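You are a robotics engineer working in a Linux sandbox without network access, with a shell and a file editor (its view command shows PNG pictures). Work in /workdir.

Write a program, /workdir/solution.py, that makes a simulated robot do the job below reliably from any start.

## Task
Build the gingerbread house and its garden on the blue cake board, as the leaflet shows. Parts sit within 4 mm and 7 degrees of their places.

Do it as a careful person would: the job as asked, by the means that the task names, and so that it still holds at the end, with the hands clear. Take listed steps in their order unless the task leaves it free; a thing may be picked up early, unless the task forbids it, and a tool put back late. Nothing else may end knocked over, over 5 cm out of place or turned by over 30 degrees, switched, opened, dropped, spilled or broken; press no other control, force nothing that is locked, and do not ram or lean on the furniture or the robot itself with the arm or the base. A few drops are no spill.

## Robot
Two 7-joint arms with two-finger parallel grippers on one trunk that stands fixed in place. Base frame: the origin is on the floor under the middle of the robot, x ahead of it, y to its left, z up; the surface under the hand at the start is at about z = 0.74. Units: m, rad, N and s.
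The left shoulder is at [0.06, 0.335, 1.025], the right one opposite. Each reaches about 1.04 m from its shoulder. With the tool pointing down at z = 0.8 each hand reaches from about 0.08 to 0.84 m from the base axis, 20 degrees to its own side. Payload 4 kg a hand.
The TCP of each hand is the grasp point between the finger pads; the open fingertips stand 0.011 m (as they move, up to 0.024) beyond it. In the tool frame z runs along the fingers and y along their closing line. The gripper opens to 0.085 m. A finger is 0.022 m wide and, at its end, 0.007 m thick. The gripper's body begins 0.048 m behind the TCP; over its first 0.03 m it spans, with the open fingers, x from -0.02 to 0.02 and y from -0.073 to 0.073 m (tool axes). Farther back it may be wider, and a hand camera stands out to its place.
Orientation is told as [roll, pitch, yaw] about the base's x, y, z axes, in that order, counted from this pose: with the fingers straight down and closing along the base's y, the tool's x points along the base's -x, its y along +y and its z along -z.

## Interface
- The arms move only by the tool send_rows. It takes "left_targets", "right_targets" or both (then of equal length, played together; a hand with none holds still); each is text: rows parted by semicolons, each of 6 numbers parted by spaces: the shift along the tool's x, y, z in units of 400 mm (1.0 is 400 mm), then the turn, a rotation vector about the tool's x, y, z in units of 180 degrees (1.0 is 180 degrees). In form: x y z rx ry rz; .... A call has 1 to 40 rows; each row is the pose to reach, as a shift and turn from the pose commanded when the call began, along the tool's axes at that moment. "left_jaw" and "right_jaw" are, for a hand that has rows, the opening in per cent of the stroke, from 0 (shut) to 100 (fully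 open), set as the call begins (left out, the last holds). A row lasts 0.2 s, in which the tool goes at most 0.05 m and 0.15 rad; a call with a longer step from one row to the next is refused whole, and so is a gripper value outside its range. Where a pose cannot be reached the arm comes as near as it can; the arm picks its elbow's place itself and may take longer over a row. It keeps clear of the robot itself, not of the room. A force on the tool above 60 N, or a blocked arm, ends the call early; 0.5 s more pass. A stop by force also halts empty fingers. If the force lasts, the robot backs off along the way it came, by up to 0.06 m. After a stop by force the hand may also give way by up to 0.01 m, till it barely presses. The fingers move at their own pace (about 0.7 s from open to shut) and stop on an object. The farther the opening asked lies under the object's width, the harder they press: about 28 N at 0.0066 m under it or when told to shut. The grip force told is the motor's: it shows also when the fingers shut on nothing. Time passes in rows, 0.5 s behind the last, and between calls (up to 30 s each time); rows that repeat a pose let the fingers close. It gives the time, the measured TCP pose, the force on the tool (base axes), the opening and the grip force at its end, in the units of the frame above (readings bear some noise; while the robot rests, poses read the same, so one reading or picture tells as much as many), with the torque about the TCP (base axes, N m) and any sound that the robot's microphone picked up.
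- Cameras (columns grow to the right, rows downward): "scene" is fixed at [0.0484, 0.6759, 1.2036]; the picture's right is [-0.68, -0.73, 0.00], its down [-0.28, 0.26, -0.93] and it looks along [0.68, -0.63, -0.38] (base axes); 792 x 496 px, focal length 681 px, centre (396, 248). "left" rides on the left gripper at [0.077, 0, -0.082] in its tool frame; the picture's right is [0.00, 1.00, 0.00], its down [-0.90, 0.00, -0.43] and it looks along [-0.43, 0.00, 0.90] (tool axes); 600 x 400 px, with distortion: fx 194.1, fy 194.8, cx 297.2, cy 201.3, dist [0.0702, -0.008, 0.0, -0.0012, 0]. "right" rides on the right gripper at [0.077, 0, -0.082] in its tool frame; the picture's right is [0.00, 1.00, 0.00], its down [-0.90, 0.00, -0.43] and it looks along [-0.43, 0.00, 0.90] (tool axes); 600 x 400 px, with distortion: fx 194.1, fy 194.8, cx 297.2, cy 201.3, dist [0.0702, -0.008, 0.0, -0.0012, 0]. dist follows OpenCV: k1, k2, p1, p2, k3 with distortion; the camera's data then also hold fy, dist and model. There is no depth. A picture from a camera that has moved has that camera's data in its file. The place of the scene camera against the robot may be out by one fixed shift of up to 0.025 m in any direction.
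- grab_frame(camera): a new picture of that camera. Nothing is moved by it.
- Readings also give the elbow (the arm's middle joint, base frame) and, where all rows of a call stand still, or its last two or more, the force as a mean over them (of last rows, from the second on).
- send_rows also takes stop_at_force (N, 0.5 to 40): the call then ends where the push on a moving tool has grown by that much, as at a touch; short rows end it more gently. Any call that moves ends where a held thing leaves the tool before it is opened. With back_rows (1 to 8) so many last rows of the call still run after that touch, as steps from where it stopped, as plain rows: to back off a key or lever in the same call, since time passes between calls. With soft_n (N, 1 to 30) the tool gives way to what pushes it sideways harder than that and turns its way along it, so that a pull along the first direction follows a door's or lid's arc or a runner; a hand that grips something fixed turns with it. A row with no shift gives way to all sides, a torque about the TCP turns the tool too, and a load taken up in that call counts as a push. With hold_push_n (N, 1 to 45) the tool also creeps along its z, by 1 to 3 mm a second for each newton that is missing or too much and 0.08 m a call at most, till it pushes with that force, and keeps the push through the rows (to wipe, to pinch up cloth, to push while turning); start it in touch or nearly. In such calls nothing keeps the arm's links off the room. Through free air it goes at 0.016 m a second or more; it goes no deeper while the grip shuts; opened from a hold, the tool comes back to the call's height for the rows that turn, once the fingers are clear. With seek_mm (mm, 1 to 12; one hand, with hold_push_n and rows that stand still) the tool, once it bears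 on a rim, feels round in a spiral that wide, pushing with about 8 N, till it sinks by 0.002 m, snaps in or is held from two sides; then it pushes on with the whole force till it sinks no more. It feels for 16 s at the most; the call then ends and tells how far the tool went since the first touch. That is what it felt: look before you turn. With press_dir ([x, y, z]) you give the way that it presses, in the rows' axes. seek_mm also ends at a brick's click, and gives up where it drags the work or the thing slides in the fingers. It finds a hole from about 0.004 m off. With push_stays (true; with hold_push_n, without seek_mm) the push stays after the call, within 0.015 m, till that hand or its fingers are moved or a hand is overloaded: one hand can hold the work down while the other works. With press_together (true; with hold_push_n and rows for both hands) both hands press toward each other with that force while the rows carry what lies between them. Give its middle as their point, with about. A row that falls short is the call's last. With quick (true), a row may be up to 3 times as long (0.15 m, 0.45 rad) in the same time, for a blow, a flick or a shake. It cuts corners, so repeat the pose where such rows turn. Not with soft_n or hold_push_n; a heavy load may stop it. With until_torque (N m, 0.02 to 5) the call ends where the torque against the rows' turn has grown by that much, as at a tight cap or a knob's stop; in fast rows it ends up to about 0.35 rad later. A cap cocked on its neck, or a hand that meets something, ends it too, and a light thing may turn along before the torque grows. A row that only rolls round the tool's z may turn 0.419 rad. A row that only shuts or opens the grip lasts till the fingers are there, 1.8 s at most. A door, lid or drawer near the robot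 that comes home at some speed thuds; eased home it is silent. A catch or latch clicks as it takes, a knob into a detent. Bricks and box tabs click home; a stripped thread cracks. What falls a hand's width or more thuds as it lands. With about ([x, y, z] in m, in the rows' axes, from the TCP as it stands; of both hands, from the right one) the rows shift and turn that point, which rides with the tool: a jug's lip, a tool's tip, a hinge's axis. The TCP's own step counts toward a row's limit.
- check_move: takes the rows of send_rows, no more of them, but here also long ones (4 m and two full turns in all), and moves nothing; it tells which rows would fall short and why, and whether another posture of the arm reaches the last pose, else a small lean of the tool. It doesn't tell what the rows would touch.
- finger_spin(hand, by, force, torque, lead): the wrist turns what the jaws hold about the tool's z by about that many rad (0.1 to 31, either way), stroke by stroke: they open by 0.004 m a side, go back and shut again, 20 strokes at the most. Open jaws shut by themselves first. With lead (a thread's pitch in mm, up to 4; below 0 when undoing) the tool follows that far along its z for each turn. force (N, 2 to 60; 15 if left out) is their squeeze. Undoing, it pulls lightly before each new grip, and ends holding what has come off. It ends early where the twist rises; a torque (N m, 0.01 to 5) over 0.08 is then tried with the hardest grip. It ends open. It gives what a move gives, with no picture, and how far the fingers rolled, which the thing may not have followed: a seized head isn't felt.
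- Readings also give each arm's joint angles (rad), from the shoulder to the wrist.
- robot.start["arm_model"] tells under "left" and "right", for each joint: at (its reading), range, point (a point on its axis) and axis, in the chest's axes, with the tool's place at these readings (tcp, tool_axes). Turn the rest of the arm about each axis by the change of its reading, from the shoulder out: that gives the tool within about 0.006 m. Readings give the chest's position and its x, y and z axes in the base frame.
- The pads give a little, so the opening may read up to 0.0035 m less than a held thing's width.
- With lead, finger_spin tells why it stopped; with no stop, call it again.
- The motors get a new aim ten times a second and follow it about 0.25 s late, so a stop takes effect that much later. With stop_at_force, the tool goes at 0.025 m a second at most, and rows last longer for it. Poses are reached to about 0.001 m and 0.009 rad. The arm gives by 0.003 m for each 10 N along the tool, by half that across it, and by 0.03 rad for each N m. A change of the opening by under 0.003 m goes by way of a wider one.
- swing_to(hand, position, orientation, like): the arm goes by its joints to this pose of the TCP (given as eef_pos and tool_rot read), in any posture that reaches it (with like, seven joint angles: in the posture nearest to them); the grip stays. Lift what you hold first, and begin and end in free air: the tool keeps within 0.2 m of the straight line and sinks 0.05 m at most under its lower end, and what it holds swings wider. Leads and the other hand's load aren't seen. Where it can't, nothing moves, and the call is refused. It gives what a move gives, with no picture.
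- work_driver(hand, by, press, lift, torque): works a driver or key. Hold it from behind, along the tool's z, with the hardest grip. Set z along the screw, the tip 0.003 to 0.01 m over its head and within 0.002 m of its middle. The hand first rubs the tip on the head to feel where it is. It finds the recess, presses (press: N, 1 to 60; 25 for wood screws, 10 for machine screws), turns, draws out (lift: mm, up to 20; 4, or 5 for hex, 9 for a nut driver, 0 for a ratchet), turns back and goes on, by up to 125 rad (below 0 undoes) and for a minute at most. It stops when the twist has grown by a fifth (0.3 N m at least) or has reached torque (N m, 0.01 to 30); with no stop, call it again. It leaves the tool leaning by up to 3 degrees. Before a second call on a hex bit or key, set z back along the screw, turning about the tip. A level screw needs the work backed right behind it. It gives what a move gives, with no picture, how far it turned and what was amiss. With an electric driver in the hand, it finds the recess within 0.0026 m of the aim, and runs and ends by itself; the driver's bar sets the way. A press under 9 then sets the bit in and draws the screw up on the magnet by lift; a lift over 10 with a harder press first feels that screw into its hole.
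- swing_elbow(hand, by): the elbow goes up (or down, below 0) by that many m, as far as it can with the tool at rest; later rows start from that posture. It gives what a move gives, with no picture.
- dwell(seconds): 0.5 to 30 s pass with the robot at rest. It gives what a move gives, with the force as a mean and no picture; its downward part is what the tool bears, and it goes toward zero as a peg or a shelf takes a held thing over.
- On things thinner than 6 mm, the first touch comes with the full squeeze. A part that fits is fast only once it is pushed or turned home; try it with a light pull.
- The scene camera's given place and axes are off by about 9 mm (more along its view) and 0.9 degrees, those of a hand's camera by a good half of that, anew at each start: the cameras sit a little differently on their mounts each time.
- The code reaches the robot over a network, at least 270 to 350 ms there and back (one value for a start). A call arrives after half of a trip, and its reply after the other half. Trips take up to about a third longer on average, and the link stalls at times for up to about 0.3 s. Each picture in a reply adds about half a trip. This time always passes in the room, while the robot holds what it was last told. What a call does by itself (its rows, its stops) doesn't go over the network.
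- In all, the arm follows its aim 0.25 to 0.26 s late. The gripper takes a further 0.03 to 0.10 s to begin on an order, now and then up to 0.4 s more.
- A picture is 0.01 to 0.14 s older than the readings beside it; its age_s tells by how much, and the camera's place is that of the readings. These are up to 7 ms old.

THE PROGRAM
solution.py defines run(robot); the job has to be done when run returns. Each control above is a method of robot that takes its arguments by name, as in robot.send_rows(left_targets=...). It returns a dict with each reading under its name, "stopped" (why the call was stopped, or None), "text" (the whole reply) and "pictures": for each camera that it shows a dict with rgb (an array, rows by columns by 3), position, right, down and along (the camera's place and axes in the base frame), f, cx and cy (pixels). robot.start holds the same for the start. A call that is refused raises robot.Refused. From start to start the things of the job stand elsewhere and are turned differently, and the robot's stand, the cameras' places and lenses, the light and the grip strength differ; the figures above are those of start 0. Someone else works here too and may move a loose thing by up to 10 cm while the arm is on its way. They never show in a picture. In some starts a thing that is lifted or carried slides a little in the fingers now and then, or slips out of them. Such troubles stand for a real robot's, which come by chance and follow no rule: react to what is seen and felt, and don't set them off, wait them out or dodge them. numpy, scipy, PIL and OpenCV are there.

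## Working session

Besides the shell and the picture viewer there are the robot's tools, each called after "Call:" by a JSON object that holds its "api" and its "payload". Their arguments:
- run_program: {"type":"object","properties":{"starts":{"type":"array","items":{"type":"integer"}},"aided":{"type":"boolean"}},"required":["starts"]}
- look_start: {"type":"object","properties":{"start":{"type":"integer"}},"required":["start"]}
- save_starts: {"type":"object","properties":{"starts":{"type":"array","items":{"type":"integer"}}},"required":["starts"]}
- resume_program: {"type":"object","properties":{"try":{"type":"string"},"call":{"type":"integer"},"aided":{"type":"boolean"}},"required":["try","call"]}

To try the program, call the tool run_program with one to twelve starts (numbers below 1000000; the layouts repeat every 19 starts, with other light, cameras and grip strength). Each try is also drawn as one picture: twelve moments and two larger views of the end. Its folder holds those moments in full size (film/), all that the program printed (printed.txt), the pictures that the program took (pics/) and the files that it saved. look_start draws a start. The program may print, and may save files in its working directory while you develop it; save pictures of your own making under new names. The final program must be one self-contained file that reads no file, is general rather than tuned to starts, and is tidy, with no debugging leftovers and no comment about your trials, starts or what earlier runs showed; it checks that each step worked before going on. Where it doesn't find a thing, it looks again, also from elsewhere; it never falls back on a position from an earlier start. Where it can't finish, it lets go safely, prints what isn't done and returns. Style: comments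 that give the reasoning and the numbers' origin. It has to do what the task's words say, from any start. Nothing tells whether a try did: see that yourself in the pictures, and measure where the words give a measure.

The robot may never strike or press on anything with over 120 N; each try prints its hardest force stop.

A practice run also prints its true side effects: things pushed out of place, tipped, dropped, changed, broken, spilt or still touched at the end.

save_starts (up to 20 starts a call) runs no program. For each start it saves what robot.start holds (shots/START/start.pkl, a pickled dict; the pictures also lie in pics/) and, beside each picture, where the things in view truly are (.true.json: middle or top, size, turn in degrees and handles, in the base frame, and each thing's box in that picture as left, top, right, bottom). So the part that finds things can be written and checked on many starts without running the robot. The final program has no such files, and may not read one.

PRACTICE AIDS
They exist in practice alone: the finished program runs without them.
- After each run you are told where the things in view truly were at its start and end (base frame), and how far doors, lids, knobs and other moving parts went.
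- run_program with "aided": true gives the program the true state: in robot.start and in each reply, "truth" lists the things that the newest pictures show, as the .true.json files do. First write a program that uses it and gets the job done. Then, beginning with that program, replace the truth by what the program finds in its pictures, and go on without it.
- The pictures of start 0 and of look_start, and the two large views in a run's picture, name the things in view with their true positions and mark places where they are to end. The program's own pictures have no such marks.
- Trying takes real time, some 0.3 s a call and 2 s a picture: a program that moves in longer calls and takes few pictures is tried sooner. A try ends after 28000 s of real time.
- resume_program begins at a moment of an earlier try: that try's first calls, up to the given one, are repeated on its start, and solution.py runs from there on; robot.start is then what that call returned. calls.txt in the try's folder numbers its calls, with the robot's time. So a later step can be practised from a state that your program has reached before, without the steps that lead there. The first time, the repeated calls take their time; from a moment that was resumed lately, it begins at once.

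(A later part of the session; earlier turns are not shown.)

View /workdir/tmp/o.png

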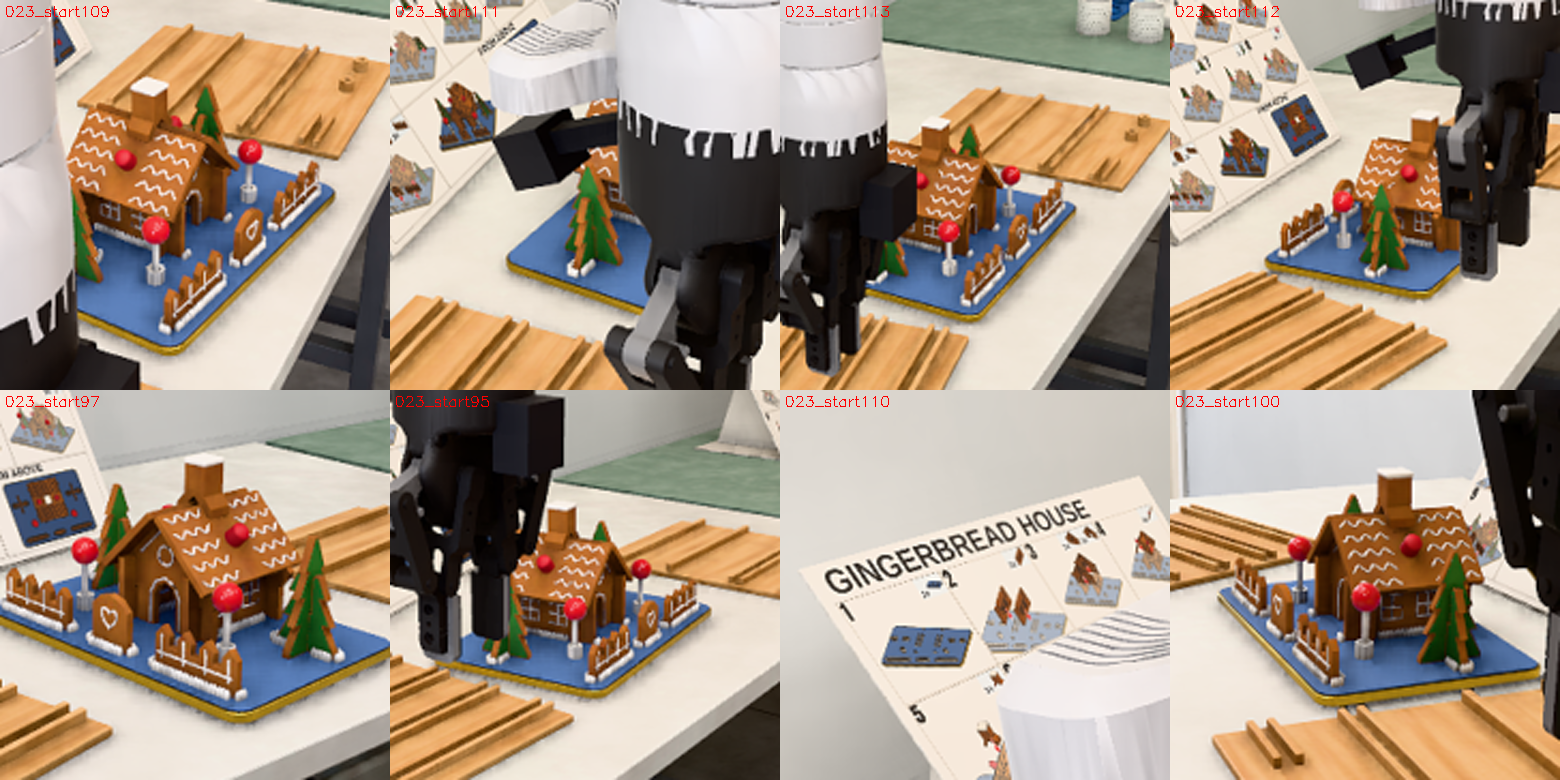

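Call:
{"api": "run_program", "payload": {"starts": [103,105,106,1005,2016,30004,500001,777777]}}

```text
start 103: the program ran to its end; ended at 1121 s after 789 calls; force stops 0; side effects: none; picture: runs/024_start103/film.png
truly, at the start (base frame, m): blue cake board middle [0.672, 0.027, 0.752], turned -88.0 degrees; gingerbread door gable middle [0.69, 0.284, 0.797], turned -95.0 degrees; gingerbread window gable middle [0.755, 0.277, 0.797], turned -95.0 degrees; gingerbread wall middle [0.561, 0.296, 0.776], turned -95.0 degrees; forked tree half middle [0.574, 0.43, 0.78], turned -95.0 degrees; pointed tree half middle [0.703, 0.418, 0.795], turned -95.0 degrees; gingerbread fence middle [0.589, -0.225, 0.766], turned -87.0 degrees; gingerbread roof panel middle [0.691, -0.321, 0.77], turned 109.0 degrees; lollipop middle [0.841, -0.425, 0.748], turned 146.0 degrees; gingerbread wall middle [0.626, 0.29, 0.776], turned -95.0 degrees; forked tree half middle [0.639, 0.424, 0.78], turned -95.0 degrees; pointed tree half middle [0.768, 0.412, 0.795], turned -95.0 degrees; gingerbread fence middle [0.597, -0.349, 0.766], turned -87.0 degrees; gingerbread roof panel middle [0.594, -0.474, 0.756], turned 58.0 degrees; lollipop middle [0.675, -0.211, 0.761], turned -49.0 degrees; gingerbread gate middle [0.518, -0.203, 0.77], turned -87.0 degrees
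truly, at the end (base frame, m): blue cake board middle [0.672, 0.027, 0.752], turned -88.0 degrees; gingerbread door gable middle [0.654, 0.027, 0.801], turned -88.0 degrees; gingerbread window gable middle [0.739, 0.03, 0.801], turned 92.0 degrees; gingerbread wall middle [0.698, -0.008, 0.78], turned -178.0 degrees; forked tree half middle [0.574, 0.43, 0.78], turned -95.0 degrees; pointed tree half middle [0.703, 0.418, 0.795], turned -95.0 degrees; gingerbread fence middle [0.589, -0.225, 0.766], turned -87.0 degrees; gingerbread roof panel middle [0.729, -0.285, 0.77], turned -87.0 degrees; gingerbread wall middle [0.695, 0.064, 0.78], turned 2.0 degrees; forked tree half middle [0.639, 0.424, 0.78], turned -95.0 degrees; pointed tree half middle [0.768, 0.412, 0.795], turned -95.0 degrees; gingerbread fence middle [0.597, -0.349, 0.766], turned -87.0 degrees; gingerbread roof panel middle [0.504, -0.063, 0.758], turned -61.0 degrees; lollipop middle [0.675, -0.211, 0.761], turned -49.0 degrees; gingerbread gate middle [0.518, -0.203, 0.77], turned -87.0 degrees; gingerbread chimney middle [0.464, -0.336, 0.763], turned 93.0 degrees
Trouble: the fingers shut to 0.3 mm on the roof panel, not 15.9.
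Trouble: the wall is no longer where it was.
Trouble: the roof panel is no longer where it was.
Trouble: the roof panel is no longer where it was.
Trouble: the roof panel is no longer where it was.
Trouble: the roof panel is no longer where it was.
Trouble: the roof panel is no longer where it was.
Trouble: there is no room to put the roof panel aside.
Trouble: there is no room to put the roof panel aside.
Trouble: there is no room to put the roof panel aside.
Trouble: there is no room to put the roof panel aside.
Trouble: the fingers shut to 0.0 mm on the roof panel, not 7.0.
Trouble: there is no room to put the roof panel aside.
Trouble: there is no room to put the roof panel aside.
Not in place: wall, roof panel, roof panel, chimney, forked tree half, forked tree half, pointed tree half, pointed tree half, lollipop, lollipop, fence, gate, fence.

start 105: the program ran to its end; ended at 1675 s after 1232 calls; force stops 0; side effects: none; picture: runs/024_start105/film.png
truly, at the start (base frame, m): blue cake board middle [0.624, -0.034, 0.752], turned -179.0 degrees; gingerbread door gable middle [0.661, 0.184, 0.797], turned -107.0 degrees; gingerbread window gable middle [0.723, 0.164, 0.797], turned -107.0 degrees; gingerbread wall middle [0.537, 0.223, 0.776], turned -107.0 degrees; forked tree half middle [0.577, 0.351, 0.78], turned -107.0 degrees; pointed tree half middle [0.701, 0.312, 0.795], turned -107.0 degrees; gingerbread fence middle [0.574, -0.252, 0.766], turned -90.0 degrees; gingerbread roof panel middle [0.686, -0.22, 0.77], turned 61.0 degrees; lollipop middle [0.544, -0.189, 0.752], turned 26.0 degrees; gingerbread wall middle [0.599, 0.203, 0.776], turned -107.0 degrees; forked tree half middle [0.639, 0.332, 0.78], turned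 -107.0 degrees; pointed tree half middle [0.763, 0.293, 0.795], turned -107.0 degrees; gingerbread fence middle [0.574, -0.376, 0.766], turned -90.0 degrees; gingerbread roof panel middle [0.754, -0.442, 0.767], turned 80.0 degrees; lollipop middle [0.722, -0.53, 0.748], turned -9.0 degrees; gingerbread gate middle [0.504, -0.226, 0.77], turned -90.0 degrees
truly, at the end (base frame, m): blue cake board middle [0.624, -0.034, 0.752], turned -179.0 degrees; gingerbread door gable middle [0.623, -0.018, 0.801], turned -179.0 degrees; gingerbread window gable middle [0.625, -0.102, 0.801], turned -179.0 degrees; gingerbread wall middle [0.66, -0.059, 0.78], turned 91.0 degrees; forked tree half middle [0.732, -0.062, 0.784], turned 1.0 degrees; pointed tree half middle [0.733, -0.062, 0.799], turned -89.0 degrees; gingerbread fence middle [0.533, 0.044, 0.77], turned -179.0 degrees; gingerbread roof panel middle [0.588, -0.06, 0.831], turned -179.0 degrees; lollipop middle [0.544, -0.001, 0.784], turned -163.0 degrees; gingerbread wall middle [0.589, -0.061, 0.78], turned 91.0 degrees; forked tree half middle [0.517, -0.067, 0.784], turned -179.0 degrees; pointed tree half middle [0.517, -0.067, 0.799], turned 91.0 degrees; gingerbread fence middle [0.712, 0.048, 0.77], turned 1.0 degrees; lollipop middle [0.703, 0.003, 0.784], turned 22.0 degrees; gingerbread gate middle [0.622, 0.046, 0.774], turned 1.0 degrees; cheese mould middle [0.625, -0.845, 0.77], turned -90.0 degrees
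Trouble: the chimney is not where the hand was to take it.
Trouble: the pointed tree half has slipped in the left hand.
Trouble: the pointed tree half has turned so far in the fingers that the hand must come anew.
Trouble: the pointed tree half did not go home.
Trouble: the right arm was held up on its way.
All parts sit in their places.

start 106: the program ran to its end; ended at 1559 s after 1145 calls; force stops 0; side effects: none; picture: runs/024_start106/film.png
truly, at the start (base frame, m): blue cake board middle [0.525, 0.02, 0.752], turned -93.0 degrees; gingerbread door gable middle [0.557, 0.32, 0.797], turned -109.0 degrees; gingerbread window gable middle [0.619, 0.299, 0.797], turned -109.0 degrees; gingerbread wall middle [0.434, 0.362, 0.776], turned -109.0 degrees; forked tree half middle [0.478, 0.489, 0.78], turned -109.0 degrees; pointed tree half middle [0.601, 0.448, 0.795], turned -109.0 degrees; gingerbread fence middle [0.481, -0.275, 0.766], turned -89.0 degrees; gingerbread roof panel middle [0.611, -0.276, 0.77], turned -89.0 degrees; lollipop middle [0.658, -0.393, 0.761], turned 61.0 degrees; gingerbread wall middle [0.496, 0.341, 0.776], turned -109.0 degrees; forked tree half middle [0.539, 0.469, 0.78], turned -109.0 degrees; pointed tree half middle [0.662, 0.427, 0.795], turned -109.0 degrees; gingerbread fence middle [0.483, -0.399, 0.766], turned -89.0 degrees; gingerbread roof panel middle [0.563, -0.406, 0.768], turned -18.0 degrees; lollipop middle [0.352, -0.245, 0.748], turned 180.0 degrees; gingerbread gate middle [0.411, -0.25, 0.77], turned -89.0 degrees
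truly, at the end (base frame, m): blue cake board middle [0.525, 0.02, 0.752], turned -93.0 degrees; gingerbread door gable middle [0.508, 0.021, 0.801], turned -93.0 degrees; gingerbread window gable middle [0.592, 0.017, 0.801], turned -93.0 degrees; gingerbread wall middle [0.548, -0.016, 0.78], turned -3.0 degrees; forked tree half middle [0.561, 0.126, 0.784], turned 87.0 degrees; pointed tree half middle [0.56, 0.126, 0.799], turned 176.0 degrees; gingerbread fence middle [0.451, 0.115, 0.77], turned -93.0 degrees; gingerbread roof panel middle [0.552, 0.055, 0.831], turned 87.0 degrees; lollipop middle [0.487, -0.058, 0.784], turned -42.0 degrees; gingerbread wall middle [0.552, 0.056, 0.78], turned -3.0 degrees; forked tree half middle [0.549, -0.089, 0.784], turned -93.0 degrees; pointed tree half middle [0.549, -0.089, 0.799], turned -3.0 degrees; gingerbread fence middle [0.44, -0.065, 0.77], turned 87.0 degrees; gingerbread roof panel middle [0.549, -0.017, 0.831], turned -93.0 degrees; lollipop middle [0.494, 0.102, 0.784], turned 7.0 degrees; gingerbread gate middle [0.446, 0.024, 0.774], turned 88.0 degrees
Trouble: the wall has slipped in the left hand.
Trouble: the roof panel is no longer where it was.
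All parts sit in their places.

start 1005: the program ran to its end; ended at 2246 s after 1581 calls; force stops 0; side effects: none; picture: runs/024_start1005/film.png
truly, at the start (base frame, m): blue cake board middle [0.73, 0.102, 0.752], turned 89.0 degrees; gingerbread door gable middle [0.716, 0.365, 0.797], turned -104.0 degrees; gingerbread window gable middle [0.78, 0.349, 0.797], turned -104.0 degrees; gingerbread wall middle [0.59, 0.396, 0.776], turned -104.0 degrees; forked tree half middle [0.622, 0.527, 0.78], turned -104.0 degrees; pointed tree half middle [0.748, 0.496, 0.795], turned -104.0 degrees; gingerbread fence middle [0.617, -0.176, 0.766], turned -91.0 degrees; gingerbread roof panel middle [0.747, -0.181, 0.77], turned -91.0 degrees; lollipop middle [0.528, -0.371, 0.751], turned -29.0 degrees; gingerbread wall middle [0.653, 0.38, 0.776], turned -104.0 degrees; forked tree half middle [0.685, 0.511, 0.78], turned -104.0 degrees; pointed tree half middle [0.812, 0.481, 0.795], turned -104.0 degrees; gingerbread fence middle [0.614, -0.3, 0.766], turned -91.0 degrees; gingerbread roof panel middle [0.825, -0.324, 0.763], turned -155.0 degrees; lollipop middle [0.596, -0.411, 0.748], turned -9.0 degrees; gingerbread gate middle [0.547, -0.149, 0.77], turned -91.0 degrees
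truly, at the end (base frame, m): blue cake board middle [0.694, 0.103, 0.752], turned 86.0 degrees; gingerbread door gable middle [0.71, 0.102, 0.801], turned 86.0 degrees; gingerbread window gable middle [0.627, 0.108, 0.801], turned 86.0 degrees; gingerbread wall middle [0.671, 0.141, 0.78], turned 176.0 degrees; forked tree half middle [0.671, 0.213, 0.784], turned 85.0 degrees; pointed tree half middle [0.671, 0.212, 0.799], turned 175.0 degrees; gingerbread fence middle [0.78, 0.187, 0.77], turned -94.0 degrees; gingerbread roof panel middle [0.667, 0.069, 0.831], turned 86.0 degrees; lollipop middle [0.723, 0.021, 0.784], turned -164.0 degrees; gingerbread wall middle [0.666, 0.069, 0.78], turned -5.0 degrees; forked tree half middle [0.656, -0.004, 0.784], turned 86.0 degrees; pointed tree half middle [0.656, -0.003, 0.799], turned 177.0 degrees; gingerbread fence middle [0.766, 0.008, 0.77], turned -94.0 degrees; gingerbread roof panel middle [0.671, 0.141, 0.831], turned -94.0 degrees; lollipop middle [0.735, 0.18, 0.784], turned -12.0 degrees; gingerbread gate middle [0.774, 0.097, 0.774], turned -94.0 degrees
Trouble: the lollipop cannot be set down as it lies in the hand.
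Trouble: the lollipop does not sit.
All parts sit in their places.

start 2016: the program ran to its end; ended at 1794 s after 1279 calls; force stops 0; side effects: none; picture: runs/024_start2016/film.png
truly, at the start (base frame, m): blue cake board middle [0.71, 0.074, 0.752], turned -179.0 degrees; gingerbread door gable middle [0.707, 0.35, 0.797], turned -77.0 degrees; gingerbread window gable middle [0.77, 0.364, 0.797], turned -77.0 degrees; gingerbread wall middle [0.58, 0.321, 0.776], turned -77.0 degrees; forked tree half middle [0.55, 0.453, 0.78], turned -77.0 degrees; pointed tree half middle [0.677, 0.482, 0.795], turned -77.0 degrees; gingerbread fence middle [0.606, -0.183, 0.766], turned -83.0 degrees; gingerbread roof panel middle [0.714, -0.152, 0.77], turned -124.0 degrees; lollipop middle [0.908, -0.161, 0.748], turned -164.0 degrees; gingerbread wall middle [0.643, 0.336, 0.776], turned -77.0 degrees; forked tree half middle [0.614, 0.467, 0.78], turned -77.0 degrees; pointed tree half middle [0.741, 0.496, 0.795], turned -77.0 degrees; gingerbread fence middle [0.621, -0.306, 0.766], turned -83.0 degrees; gingerbread roof panel middle [0.789, -0.295, 0.77], turned 139.0 degrees; lollipop middle [0.568, -0.175, 0.756], turned -158.0 degrees; gingerbread gate middle [0.533, -0.166, 0.77], turned -83.0 degrees
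truly, at the end (base frame, m): blue cake board middle [0.672, 0.078, 0.752], turned -175.0 degrees; gingerbread door gable middle [0.67, 0.095, 0.801], turned -175.0 degrees; gingerbread window gable middle [0.677, 0.012, 0.801], turned 5.0 degrees; gingerbread wall middle [0.71, 0.056, 0.78], turned -85.0 degrees; forked tree half middle [0.783, 0.057, 0.784], turned 5.0 degrees; pointed tree half middle [0.567, 0.038, 0.799], turned -85.0 degrees; gingerbread fence middle [0.755, 0.166, 0.77], turned 4.0 degrees; gingerbread roof panel middle [0.709, 0.057, 0.831], turned -175.0 degrees; lollipop middle [0.588, 0.106, 0.784], turned 81.0 degrees; gingerbread wall middle [0.638, 0.05, 0.78], turned -85.0 degrees; forked tree half middle [0.566, 0.039, 0.784], turned 5.0 degrees; pointed tree half middle [0.783, 0.056, 0.799], turned -85.0 degrees; gingerbread fence middle [0.576, 0.151, 0.77], turned 4.0 degrees; gingerbread roof panel middle [0.638, 0.053, 0.831], turned 5.0 degrees; lollipop middle [0.749, 0.12, 0.784], turned 19.0 degrees; gingerbread gate middle [0.665, 0.159, 0.774], turned 4.0 degrees
Trouble: the roof panel has slipped in the right hand.
Trouble: the forked tree half has slipped in the left hand.
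All parts sit in their places.

start 30004: the program ran to its end; ended at 1879 s after 1306 calls; force stops 0; side effects: none; picture: runs/024_start30004/film.png
truly, at the start (base frame, m): blue cake board middle [0.521, 0.02, 0.752], turned 175.0 degrees; gingerbread door gable middle [0.587, 0.317, 0.797], turned -73.0 degrees; gingerbread window gable middle [0.649, 0.336, 0.797], turned -73.0 degrees; gingerbread wall middle [0.463, 0.28, 0.776], turned -73.0 degrees; forked tree half middle [0.423, 0.409, 0.78], turned -73.0 degrees; pointed tree half middle [0.548, 0.447, 0.795], turned -73.0 degrees; gingerbread fence middle [0.473, -0.271, 0.766], turned -82.0 degrees; gingerbread roof panel middle [0.613, -0.163, 0.763], turned -103.0 degrees; lollipop middle [0.372, -0.319, 0.752], turned -86.0 degrees; gingerbread wall middle [0.525, 0.299, 0.776], turned -73.0 degrees; forked tree half middle [0.486, 0.428, 0.78], turned -73.0 degrees; pointed tree half middle [0.61, 0.465, 0.795], turned -73.0 degrees; gingerbread fence middle [0.489, -0.393, 0.766], turned -82.0 degrees; gingerbread roof panel middle [0.64, -0.469, 0.764], turned -164.0 degrees; lollipop middle [0.518, -0.351, 0.756], turned 15.0 degrees; gingerbread gate middle [0.4, -0.254, 0.77], turned -82.0 degrees
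truly, at the end (base frame, m): blue cake board middle [0.521, 0.02, 0.752], turned 175.0 degrees; gingerbread door gable middle [0.521, 0.037, 0.801], turned -5.0 degrees; gingerbread window gable middle [0.514, -0.048, 0.801], turned -5.0 degrees; gingerbread wall middle [0.554, -0.008, 0.78], turned -95.0 degrees; forked tree half middle [0.626, -0.019, 0.784], turned -5.0 degrees; pointed tree half middle [0.626, -0.02, 0.799], turned 85.0 degrees; gingerbread fence middle [0.438, 0.107, 0.77], turned -6.0 degrees; gingerbread roof panel middle [0.554, -0.009, 0.831], turned 175.0 degrees; lollipop middle [0.603, 0.047, 0.784], turned -20.0 degrees; gingerbread wall middle [0.482, -0.002, 0.78], turned -95.0 degrees; forked tree half middle [0.41, 0.0, 0.784], turned -5.0 degrees; pointed tree half middle [0.41, -0.001, 0.799], turned -95.0 degrees; gingerbread fence middle [0.619, 0.092, 0.77], turned -5.0 degrees; gingerbread roof panel middle [0.482, -0.003, 0.831], turned -5.0 degrees; lollipop middle [0.444, 0.061, 0.784], turned 53.0 degrees; gingerbread gate middle [0.529, 0.099, 0.774], turned 175.0 degrees
Trouble: the lollipop does not sit.
Trouble: the lollipop does not sit.
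All parts sit in their places.

start 500001: the program ran to its end; ended at 1544 s after 1064 calls; force stops 0; side effects: none; picture: runs/024_start500001/film.png
truly, at the start (base frame, m): blue cake board middle [0.648, 0.161, 0.752], turned -89.0 degrees; gingerbread door gable middle [0.673, 0.443, 0.797], turned -84.0 degrees; gingerbread window gable middle [0.737, 0.45, 0.797], turned -84.0 degrees; gingerbread wall middle [0.543, 0.429, 0.776], turned -84.0 degrees; forked tree half middle [0.529, 0.563, 0.78], turned -84.0 degrees; pointed tree half middle [0.658, 0.577, 0.795], turned -84.0 degrees; gingerbread fence middle [0.582, -0.082, 0.766], turned -97.0 degrees; gingerbread roof panel middle [0.711, -0.099, 0.77], turned -97.0 degrees; lollipop middle [0.878, -0.17, 0.748], turned -14.0 degrees; gingerbread wall middle [0.608, 0.436, 0.776], turned -84.0 degrees; forked tree half middle [0.593, 0.57, 0.78], turned -84.0 degrees; pointed tree half middle [0.723, 0.585, 0.795], turned -84.0 degrees; gingerbread fence middle [0.568, -0.205, 0.766], turned -97.0 degrees; gingerbread roof panel middle [0.654, -0.311, 0.763], turned 177.0 degrees; lollipop middle [0.494, -0.196, 0.756], turned -60.0 degrees; gingerbread gate middle [0.515, -0.048, 0.77], turned -97.0 degrees
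truly, at the end (base frame, m): blue cake board middle [0.647, 0.161, 0.752], turned -89.0 degrees; gingerbread door gable middle [0.63, 0.162, 0.801], turned -89.0 degrees; gingerbread window gable middle [0.714, 0.163, 0.801], turned 90.0 degrees; gingerbread wall middle [0.672, 0.126, 0.78], turned -179.0 degrees; forked tree half middle [0.679, 0.053, 0.784], turned -89.0 degrees; pointed tree half middle [0.679, 0.053, 0.799], turned 1.0 degrees; gingerbread fence middle [0.568, 0.07, 0.77], turned 91.0 degrees; gingerbread roof panel middle [0.672, 0.198, 0.831], turned 91.0 degrees; lollipop middle [0.611, 0.241, 0.784], turned 69.0 degrees; gingerbread wall middle [0.672, 0.198, 0.78], turned 1.0 degrees; forked tree half middle [0.676, 0.27, 0.784], turned -89.0 degrees; pointed tree half middle [0.676, 0.271, 0.799], turned -179.0 degrees; gingerbread fence middle [0.566, 0.25, 0.77], turned -89.0 degrees; gingerbread roof panel middle [0.674, 0.126, 0.831], turned -89.0 degrees; lollipop middle [0.613, 0.081, 0.784], turned 129.0 degrees; gingerbread gate middle [0.568, 0.16, 0.774], turned 89.0 degrees
All parts sit in their places.

start 777777: the program ran to its end; ended at 1879 s after 1336 calls; force stops 0; side effects: none; picture: runs/024_start777777/film.png
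truly, at the start (base frame, m): blue cake board middle [0.631, -0.024, 0.752], turned 92.0 degrees; gingerbread door gable middle [0.658, 0.319, 0.797], turned -78.0 degrees; gingerbread window gable middle [0.721, 0.333, 0.797], turned -78.0 degrees; gingerbread wall middle [0.531, 0.291, 0.776], turned -78.0 degrees; forked tree half middle [0.502, 0.423, 0.78], turned -78.0 degrees; pointed tree half middle [0.628, 0.451, 0.795], turned -78.0 degrees; gingerbread fence middle [0.589, -0.284, 0.766], turned -87.0 degrees; gingerbread roof panel middle [0.813, -0.294, 0.762], turned 97.0 degrees; lollipop middle [0.624, -0.362, 0.756], turned 8.0 degrees; gingerbread wall middle [0.594, 0.305, 0.776], turned -78.0 degrees; forked tree half middle [0.565, 0.437, 0.78], turned -78.0 degrees; pointed tree half middle [0.692, 0.465, 0.795], turned -78.0 degrees; gingerbread fence middle [0.597, -0.408, 0.766], turned -87.0 degrees; gingerbread roof panel middle [0.766, -0.441, 0.77], turned 161.0 degrees; lollipop middle [0.487, -0.066, 0.748], turned -23.0 degrees; gingerbread gate middle [0.518, -0.263, 0.77], turned -87.0 degrees
truly, at the end (base frame, m): blue cake board middle [0.631, -0.024, 0.752], turned 92.0 degrees; gingerbread door gable middle [0.647, -0.023, 0.801], turned -88.0 degrees; gingerbread window gable middle [0.563, -0.025, 0.801], turned 91.0 degrees; gingerbread fence middle [0.714, -0.111, 0.77], turned 92.0 degrees; gingerbread roof panel middle [0.603, 0.012, 0.831], turned 91.0 degrees; lollipop middle [0.664, 0.057, 0.784], turned -79.0 degrees; gingerbread wall middle [0.605, 0.012, 0.78], turned -178.0 degrees; forked tree half middle [0.597, 0.084, 0.784], turned 92.0 degrees; pointed tree half middle [0.598, 0.083, 0.799], turned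 -178.0 degrees; gingerbread fence middle [0.708, 0.069, 0.77], turned -88.0 degrees; gingerbread roof panel middle [0.606, -0.06, 0.831], turned 91.0 degrees; gingerbread gate middle [0.711, -0.021, 0.774], turned -90.0 degrees; gingerbread chimney middle [0.604, -0.024, 0.867], turned 91.0 degrees; cheese mould middle [0.625, -0.795, 0.77], turned -90.0 degrees; cooling rack middle [0.617, 0.363, 0.748], turned -78.0 degrees; cooling rack middle [0.643, -0.343, 0.751], turned -87.0 degrees
Trouble: the fingers shut to 0.1 mm on the lollipop, not 21.6.
Trouble: the lollipop is not where the hand was to take it.
Trouble: the lollipop does not sit.
All parts sit in their places.
```

```bash
cd /workdir; export OMP_NUM_THREADS=1 OPENBLAS_NUM_THREADS=1; python exp/chk.py <<E
105: b 624 -34 752 -179, d 623 -18 801 -179, i 625 -102 801 -179, w 660 -59 780 91, k 732 -62 784 1, p 733 -62 799 -89, f 533 44 770 -179, r 588 -60 831 -179, l 544 -1 784 0, w 589 -61 780 91, k 517 -67 784 -179, p 517 -67 799 91, f 712 48 770 1, l 703 3 784 0, g 622 46 774 1
106: b 525 20 752 -93, d 508 21 801 -93, i 592 17 801 -93, w 548 -16 780 -3, k 561 126 784 87, p 560 126 799 176, f 451 115 770 -93, r 552 55 831 87, l 487 -58 784 0, w 552 56 780 -3, k 549 -89 784 -93, p 549 -89 799 -3, f 440 -65 770 87, r 549 -17 831 -93, l 494 102 784 0, g 446 24 774 88
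1005: b 694 103 752 86, d 710 102 801 86, i 627 108 801 86, w 671 141 780 176, k 671 213 784 85, p 671 212 799 175, f 780 187 770 -94, r 667 69 831 86, l 723 21 784 0, w 666 69 780 -5, k 656 -4 784 86, p 656 -3 799 177, f 766 8 770 -94, r 671 141 831 -94, l 735 180 784 0, g 774 97 774 -94
2016: b 672 78 752 -175, d 670 95 801 -175, i 677 12 801 5, w 710 56 780 -85, k 783 57 784 5, p 567 38 799 -85, f 755 166 770 4, r 709 57 831 -175, l 588 106 784 0, w 638 50 780 -85, k 566 39 784 5, p 783 56 799 -85, f 576 151 770 4, r 638 53 831 5, l 749 120 784 0, g 665 159 774 4
30004: b 521 20 752 175, d 521 37 801 -5, i 514 -48 801 -5, w 554 -8 780 -95, k 626 -19 784 -5, p 626 -20 799 85, f 438 107 770 -6, r 554 -9 831 175, l 603 47 784 0, w 482 -2 780 -95, k 410 0 784 -5, p 410 -1 799 -95, f 619 92 770 -5, r 482 -3 831 -5, l 444 61 784 0, g 529 99 774 175
500001: b 647 161 752 -89, d 630 162 801 -89, i 714 163 801 90, w 672 126 780 -179, k 679 53 784 -89, p 679 53 799 1, f 568 70 770 91, r 672 198 831 91, l 611 241 784 0, w 672 198 780 1, k 676 270 784 -89, p 676 271 799 -179, f 566 250 770 -89, r 674 126 831 -89, l 613 81 784 0, g 568 160 774 89
777777: b 631 -24 752 92, d 647 -23 801 -88, i 563 -25 801 91, f 714 -111 770 92, r 603 12 831 91, l 664 57 784 0, w 605 12 780 -178, k 597 84 784 92, p 598 83 799 -178, f 708 69 770 -88, r 606 -60 831 91, g 711 -21 774 -90, c 604 -24 867 91
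103: b 672 27 752 -88, d 654 27 801 -88, i 739 30 801 92, w 698 -8 780 -178, w 695 64 780 2
E
ls runs/024_start103/pics/*.png | sed 's/.*\///; s/.png//' | sort -n | tr '\n' ' '; cat runs/024_start103/pics/$(ls runs/024_start103/pics | grep json | tail -1); ls runs/024_start103
```

```text
105 14 parts; worst mm w1.5 d1.2 p1.2 k1.2 ; lollipops 0.8 0.7 ; worst deg 0
106 15 parts; worst mm f1.5 w1.4 w1.3 l1.1 ; lollipops 1.1 0.4 ; worst deg 1
1005 15 parts; worst mm f1.6 k1.5 p1.0 d1.0 ; lollipops 0.4 0.6 ; worst deg 1
2016 15 parts; worst mm r3.1 p1.7 g1.4 f1.3 ; lollipops 1.3 0.4 ; worst deg 1
30004 15 parts; worst mm i1.7 r1.6 d1.5 f1.4 ; lollipops 1.2 0.9 ; worst deg 1
500001 15 parts; worst mm p1.7 r1.5 d1.3 g1.2 ; lollipops 0.7 0.7 ; worst deg 2
777777 12 parts; worst mm c2.2 r2.0 i1.7 r1.5 ; lollipops 0.8 ; worst deg 2
103 4 parts; worst mm d1.2 w0.7 i0.7 w0.3 ; lollipops  ; worst deg 0
000_left 000_right 000_scene 015_left 018_left 022_left 028_left 031_left 035_left 038_left 049_right 053_right 056_right 062_right 066_right 069_right 073_right 076_right 088_right 094_right 105_right 118_left 127_left 142_left 151_left 158_left 161_left 175_left 181_right 189_right 190_left 194_right 195_left 201_left 204_left 217_left 222_right 227_right 228_left 232_right 233_left 239_left 258_left 267_right 274_right 275_left 279_right 280_left 284_left 287_left 307_left 312_right 318_right 319_left 322_right 323_left 332_right 335_right 352_right 357_left 365_left 366_right 369_left 370_right 376_right 379_right 404_right 420_left 442_left 448_left 473_left 480_left 490_left 528_right 534_left 542_left 543_right 554_right 557_right 562_right 571_left 576_left 582_left 588_right 591_right 605_right 619_left 623_left 636_left 643_left 646_right 656_left 665_left 672_left 678_left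 681_right 688_left 693_left 698_left 701_left 704_right 709_left 713_left 720_left 726_left 729_right 734_left 738_left 745_left 766_left 775_left 776_right 787_right 790_right 793_right 796_right 801_right 807_right 810_right 824_right 831_right 842_right {"position": [0.2673, 0.0106, 0.9301], "right": [0.923, 0.3525, 0.1545], "down": [0.0691, -0.5467, 0.8346], "along": [0.3786, -0.7596, -0.5289], "f": 194.1, "cx": 297.2, "cy": 201.3, "fy": 194.8, "dist": [0.0702, -0.008, 0.0, -0.0012, 0], "model": "radial", "age_s": 0.045}calls.txt
film
film.png
pics
printed.txt
solution.py
```

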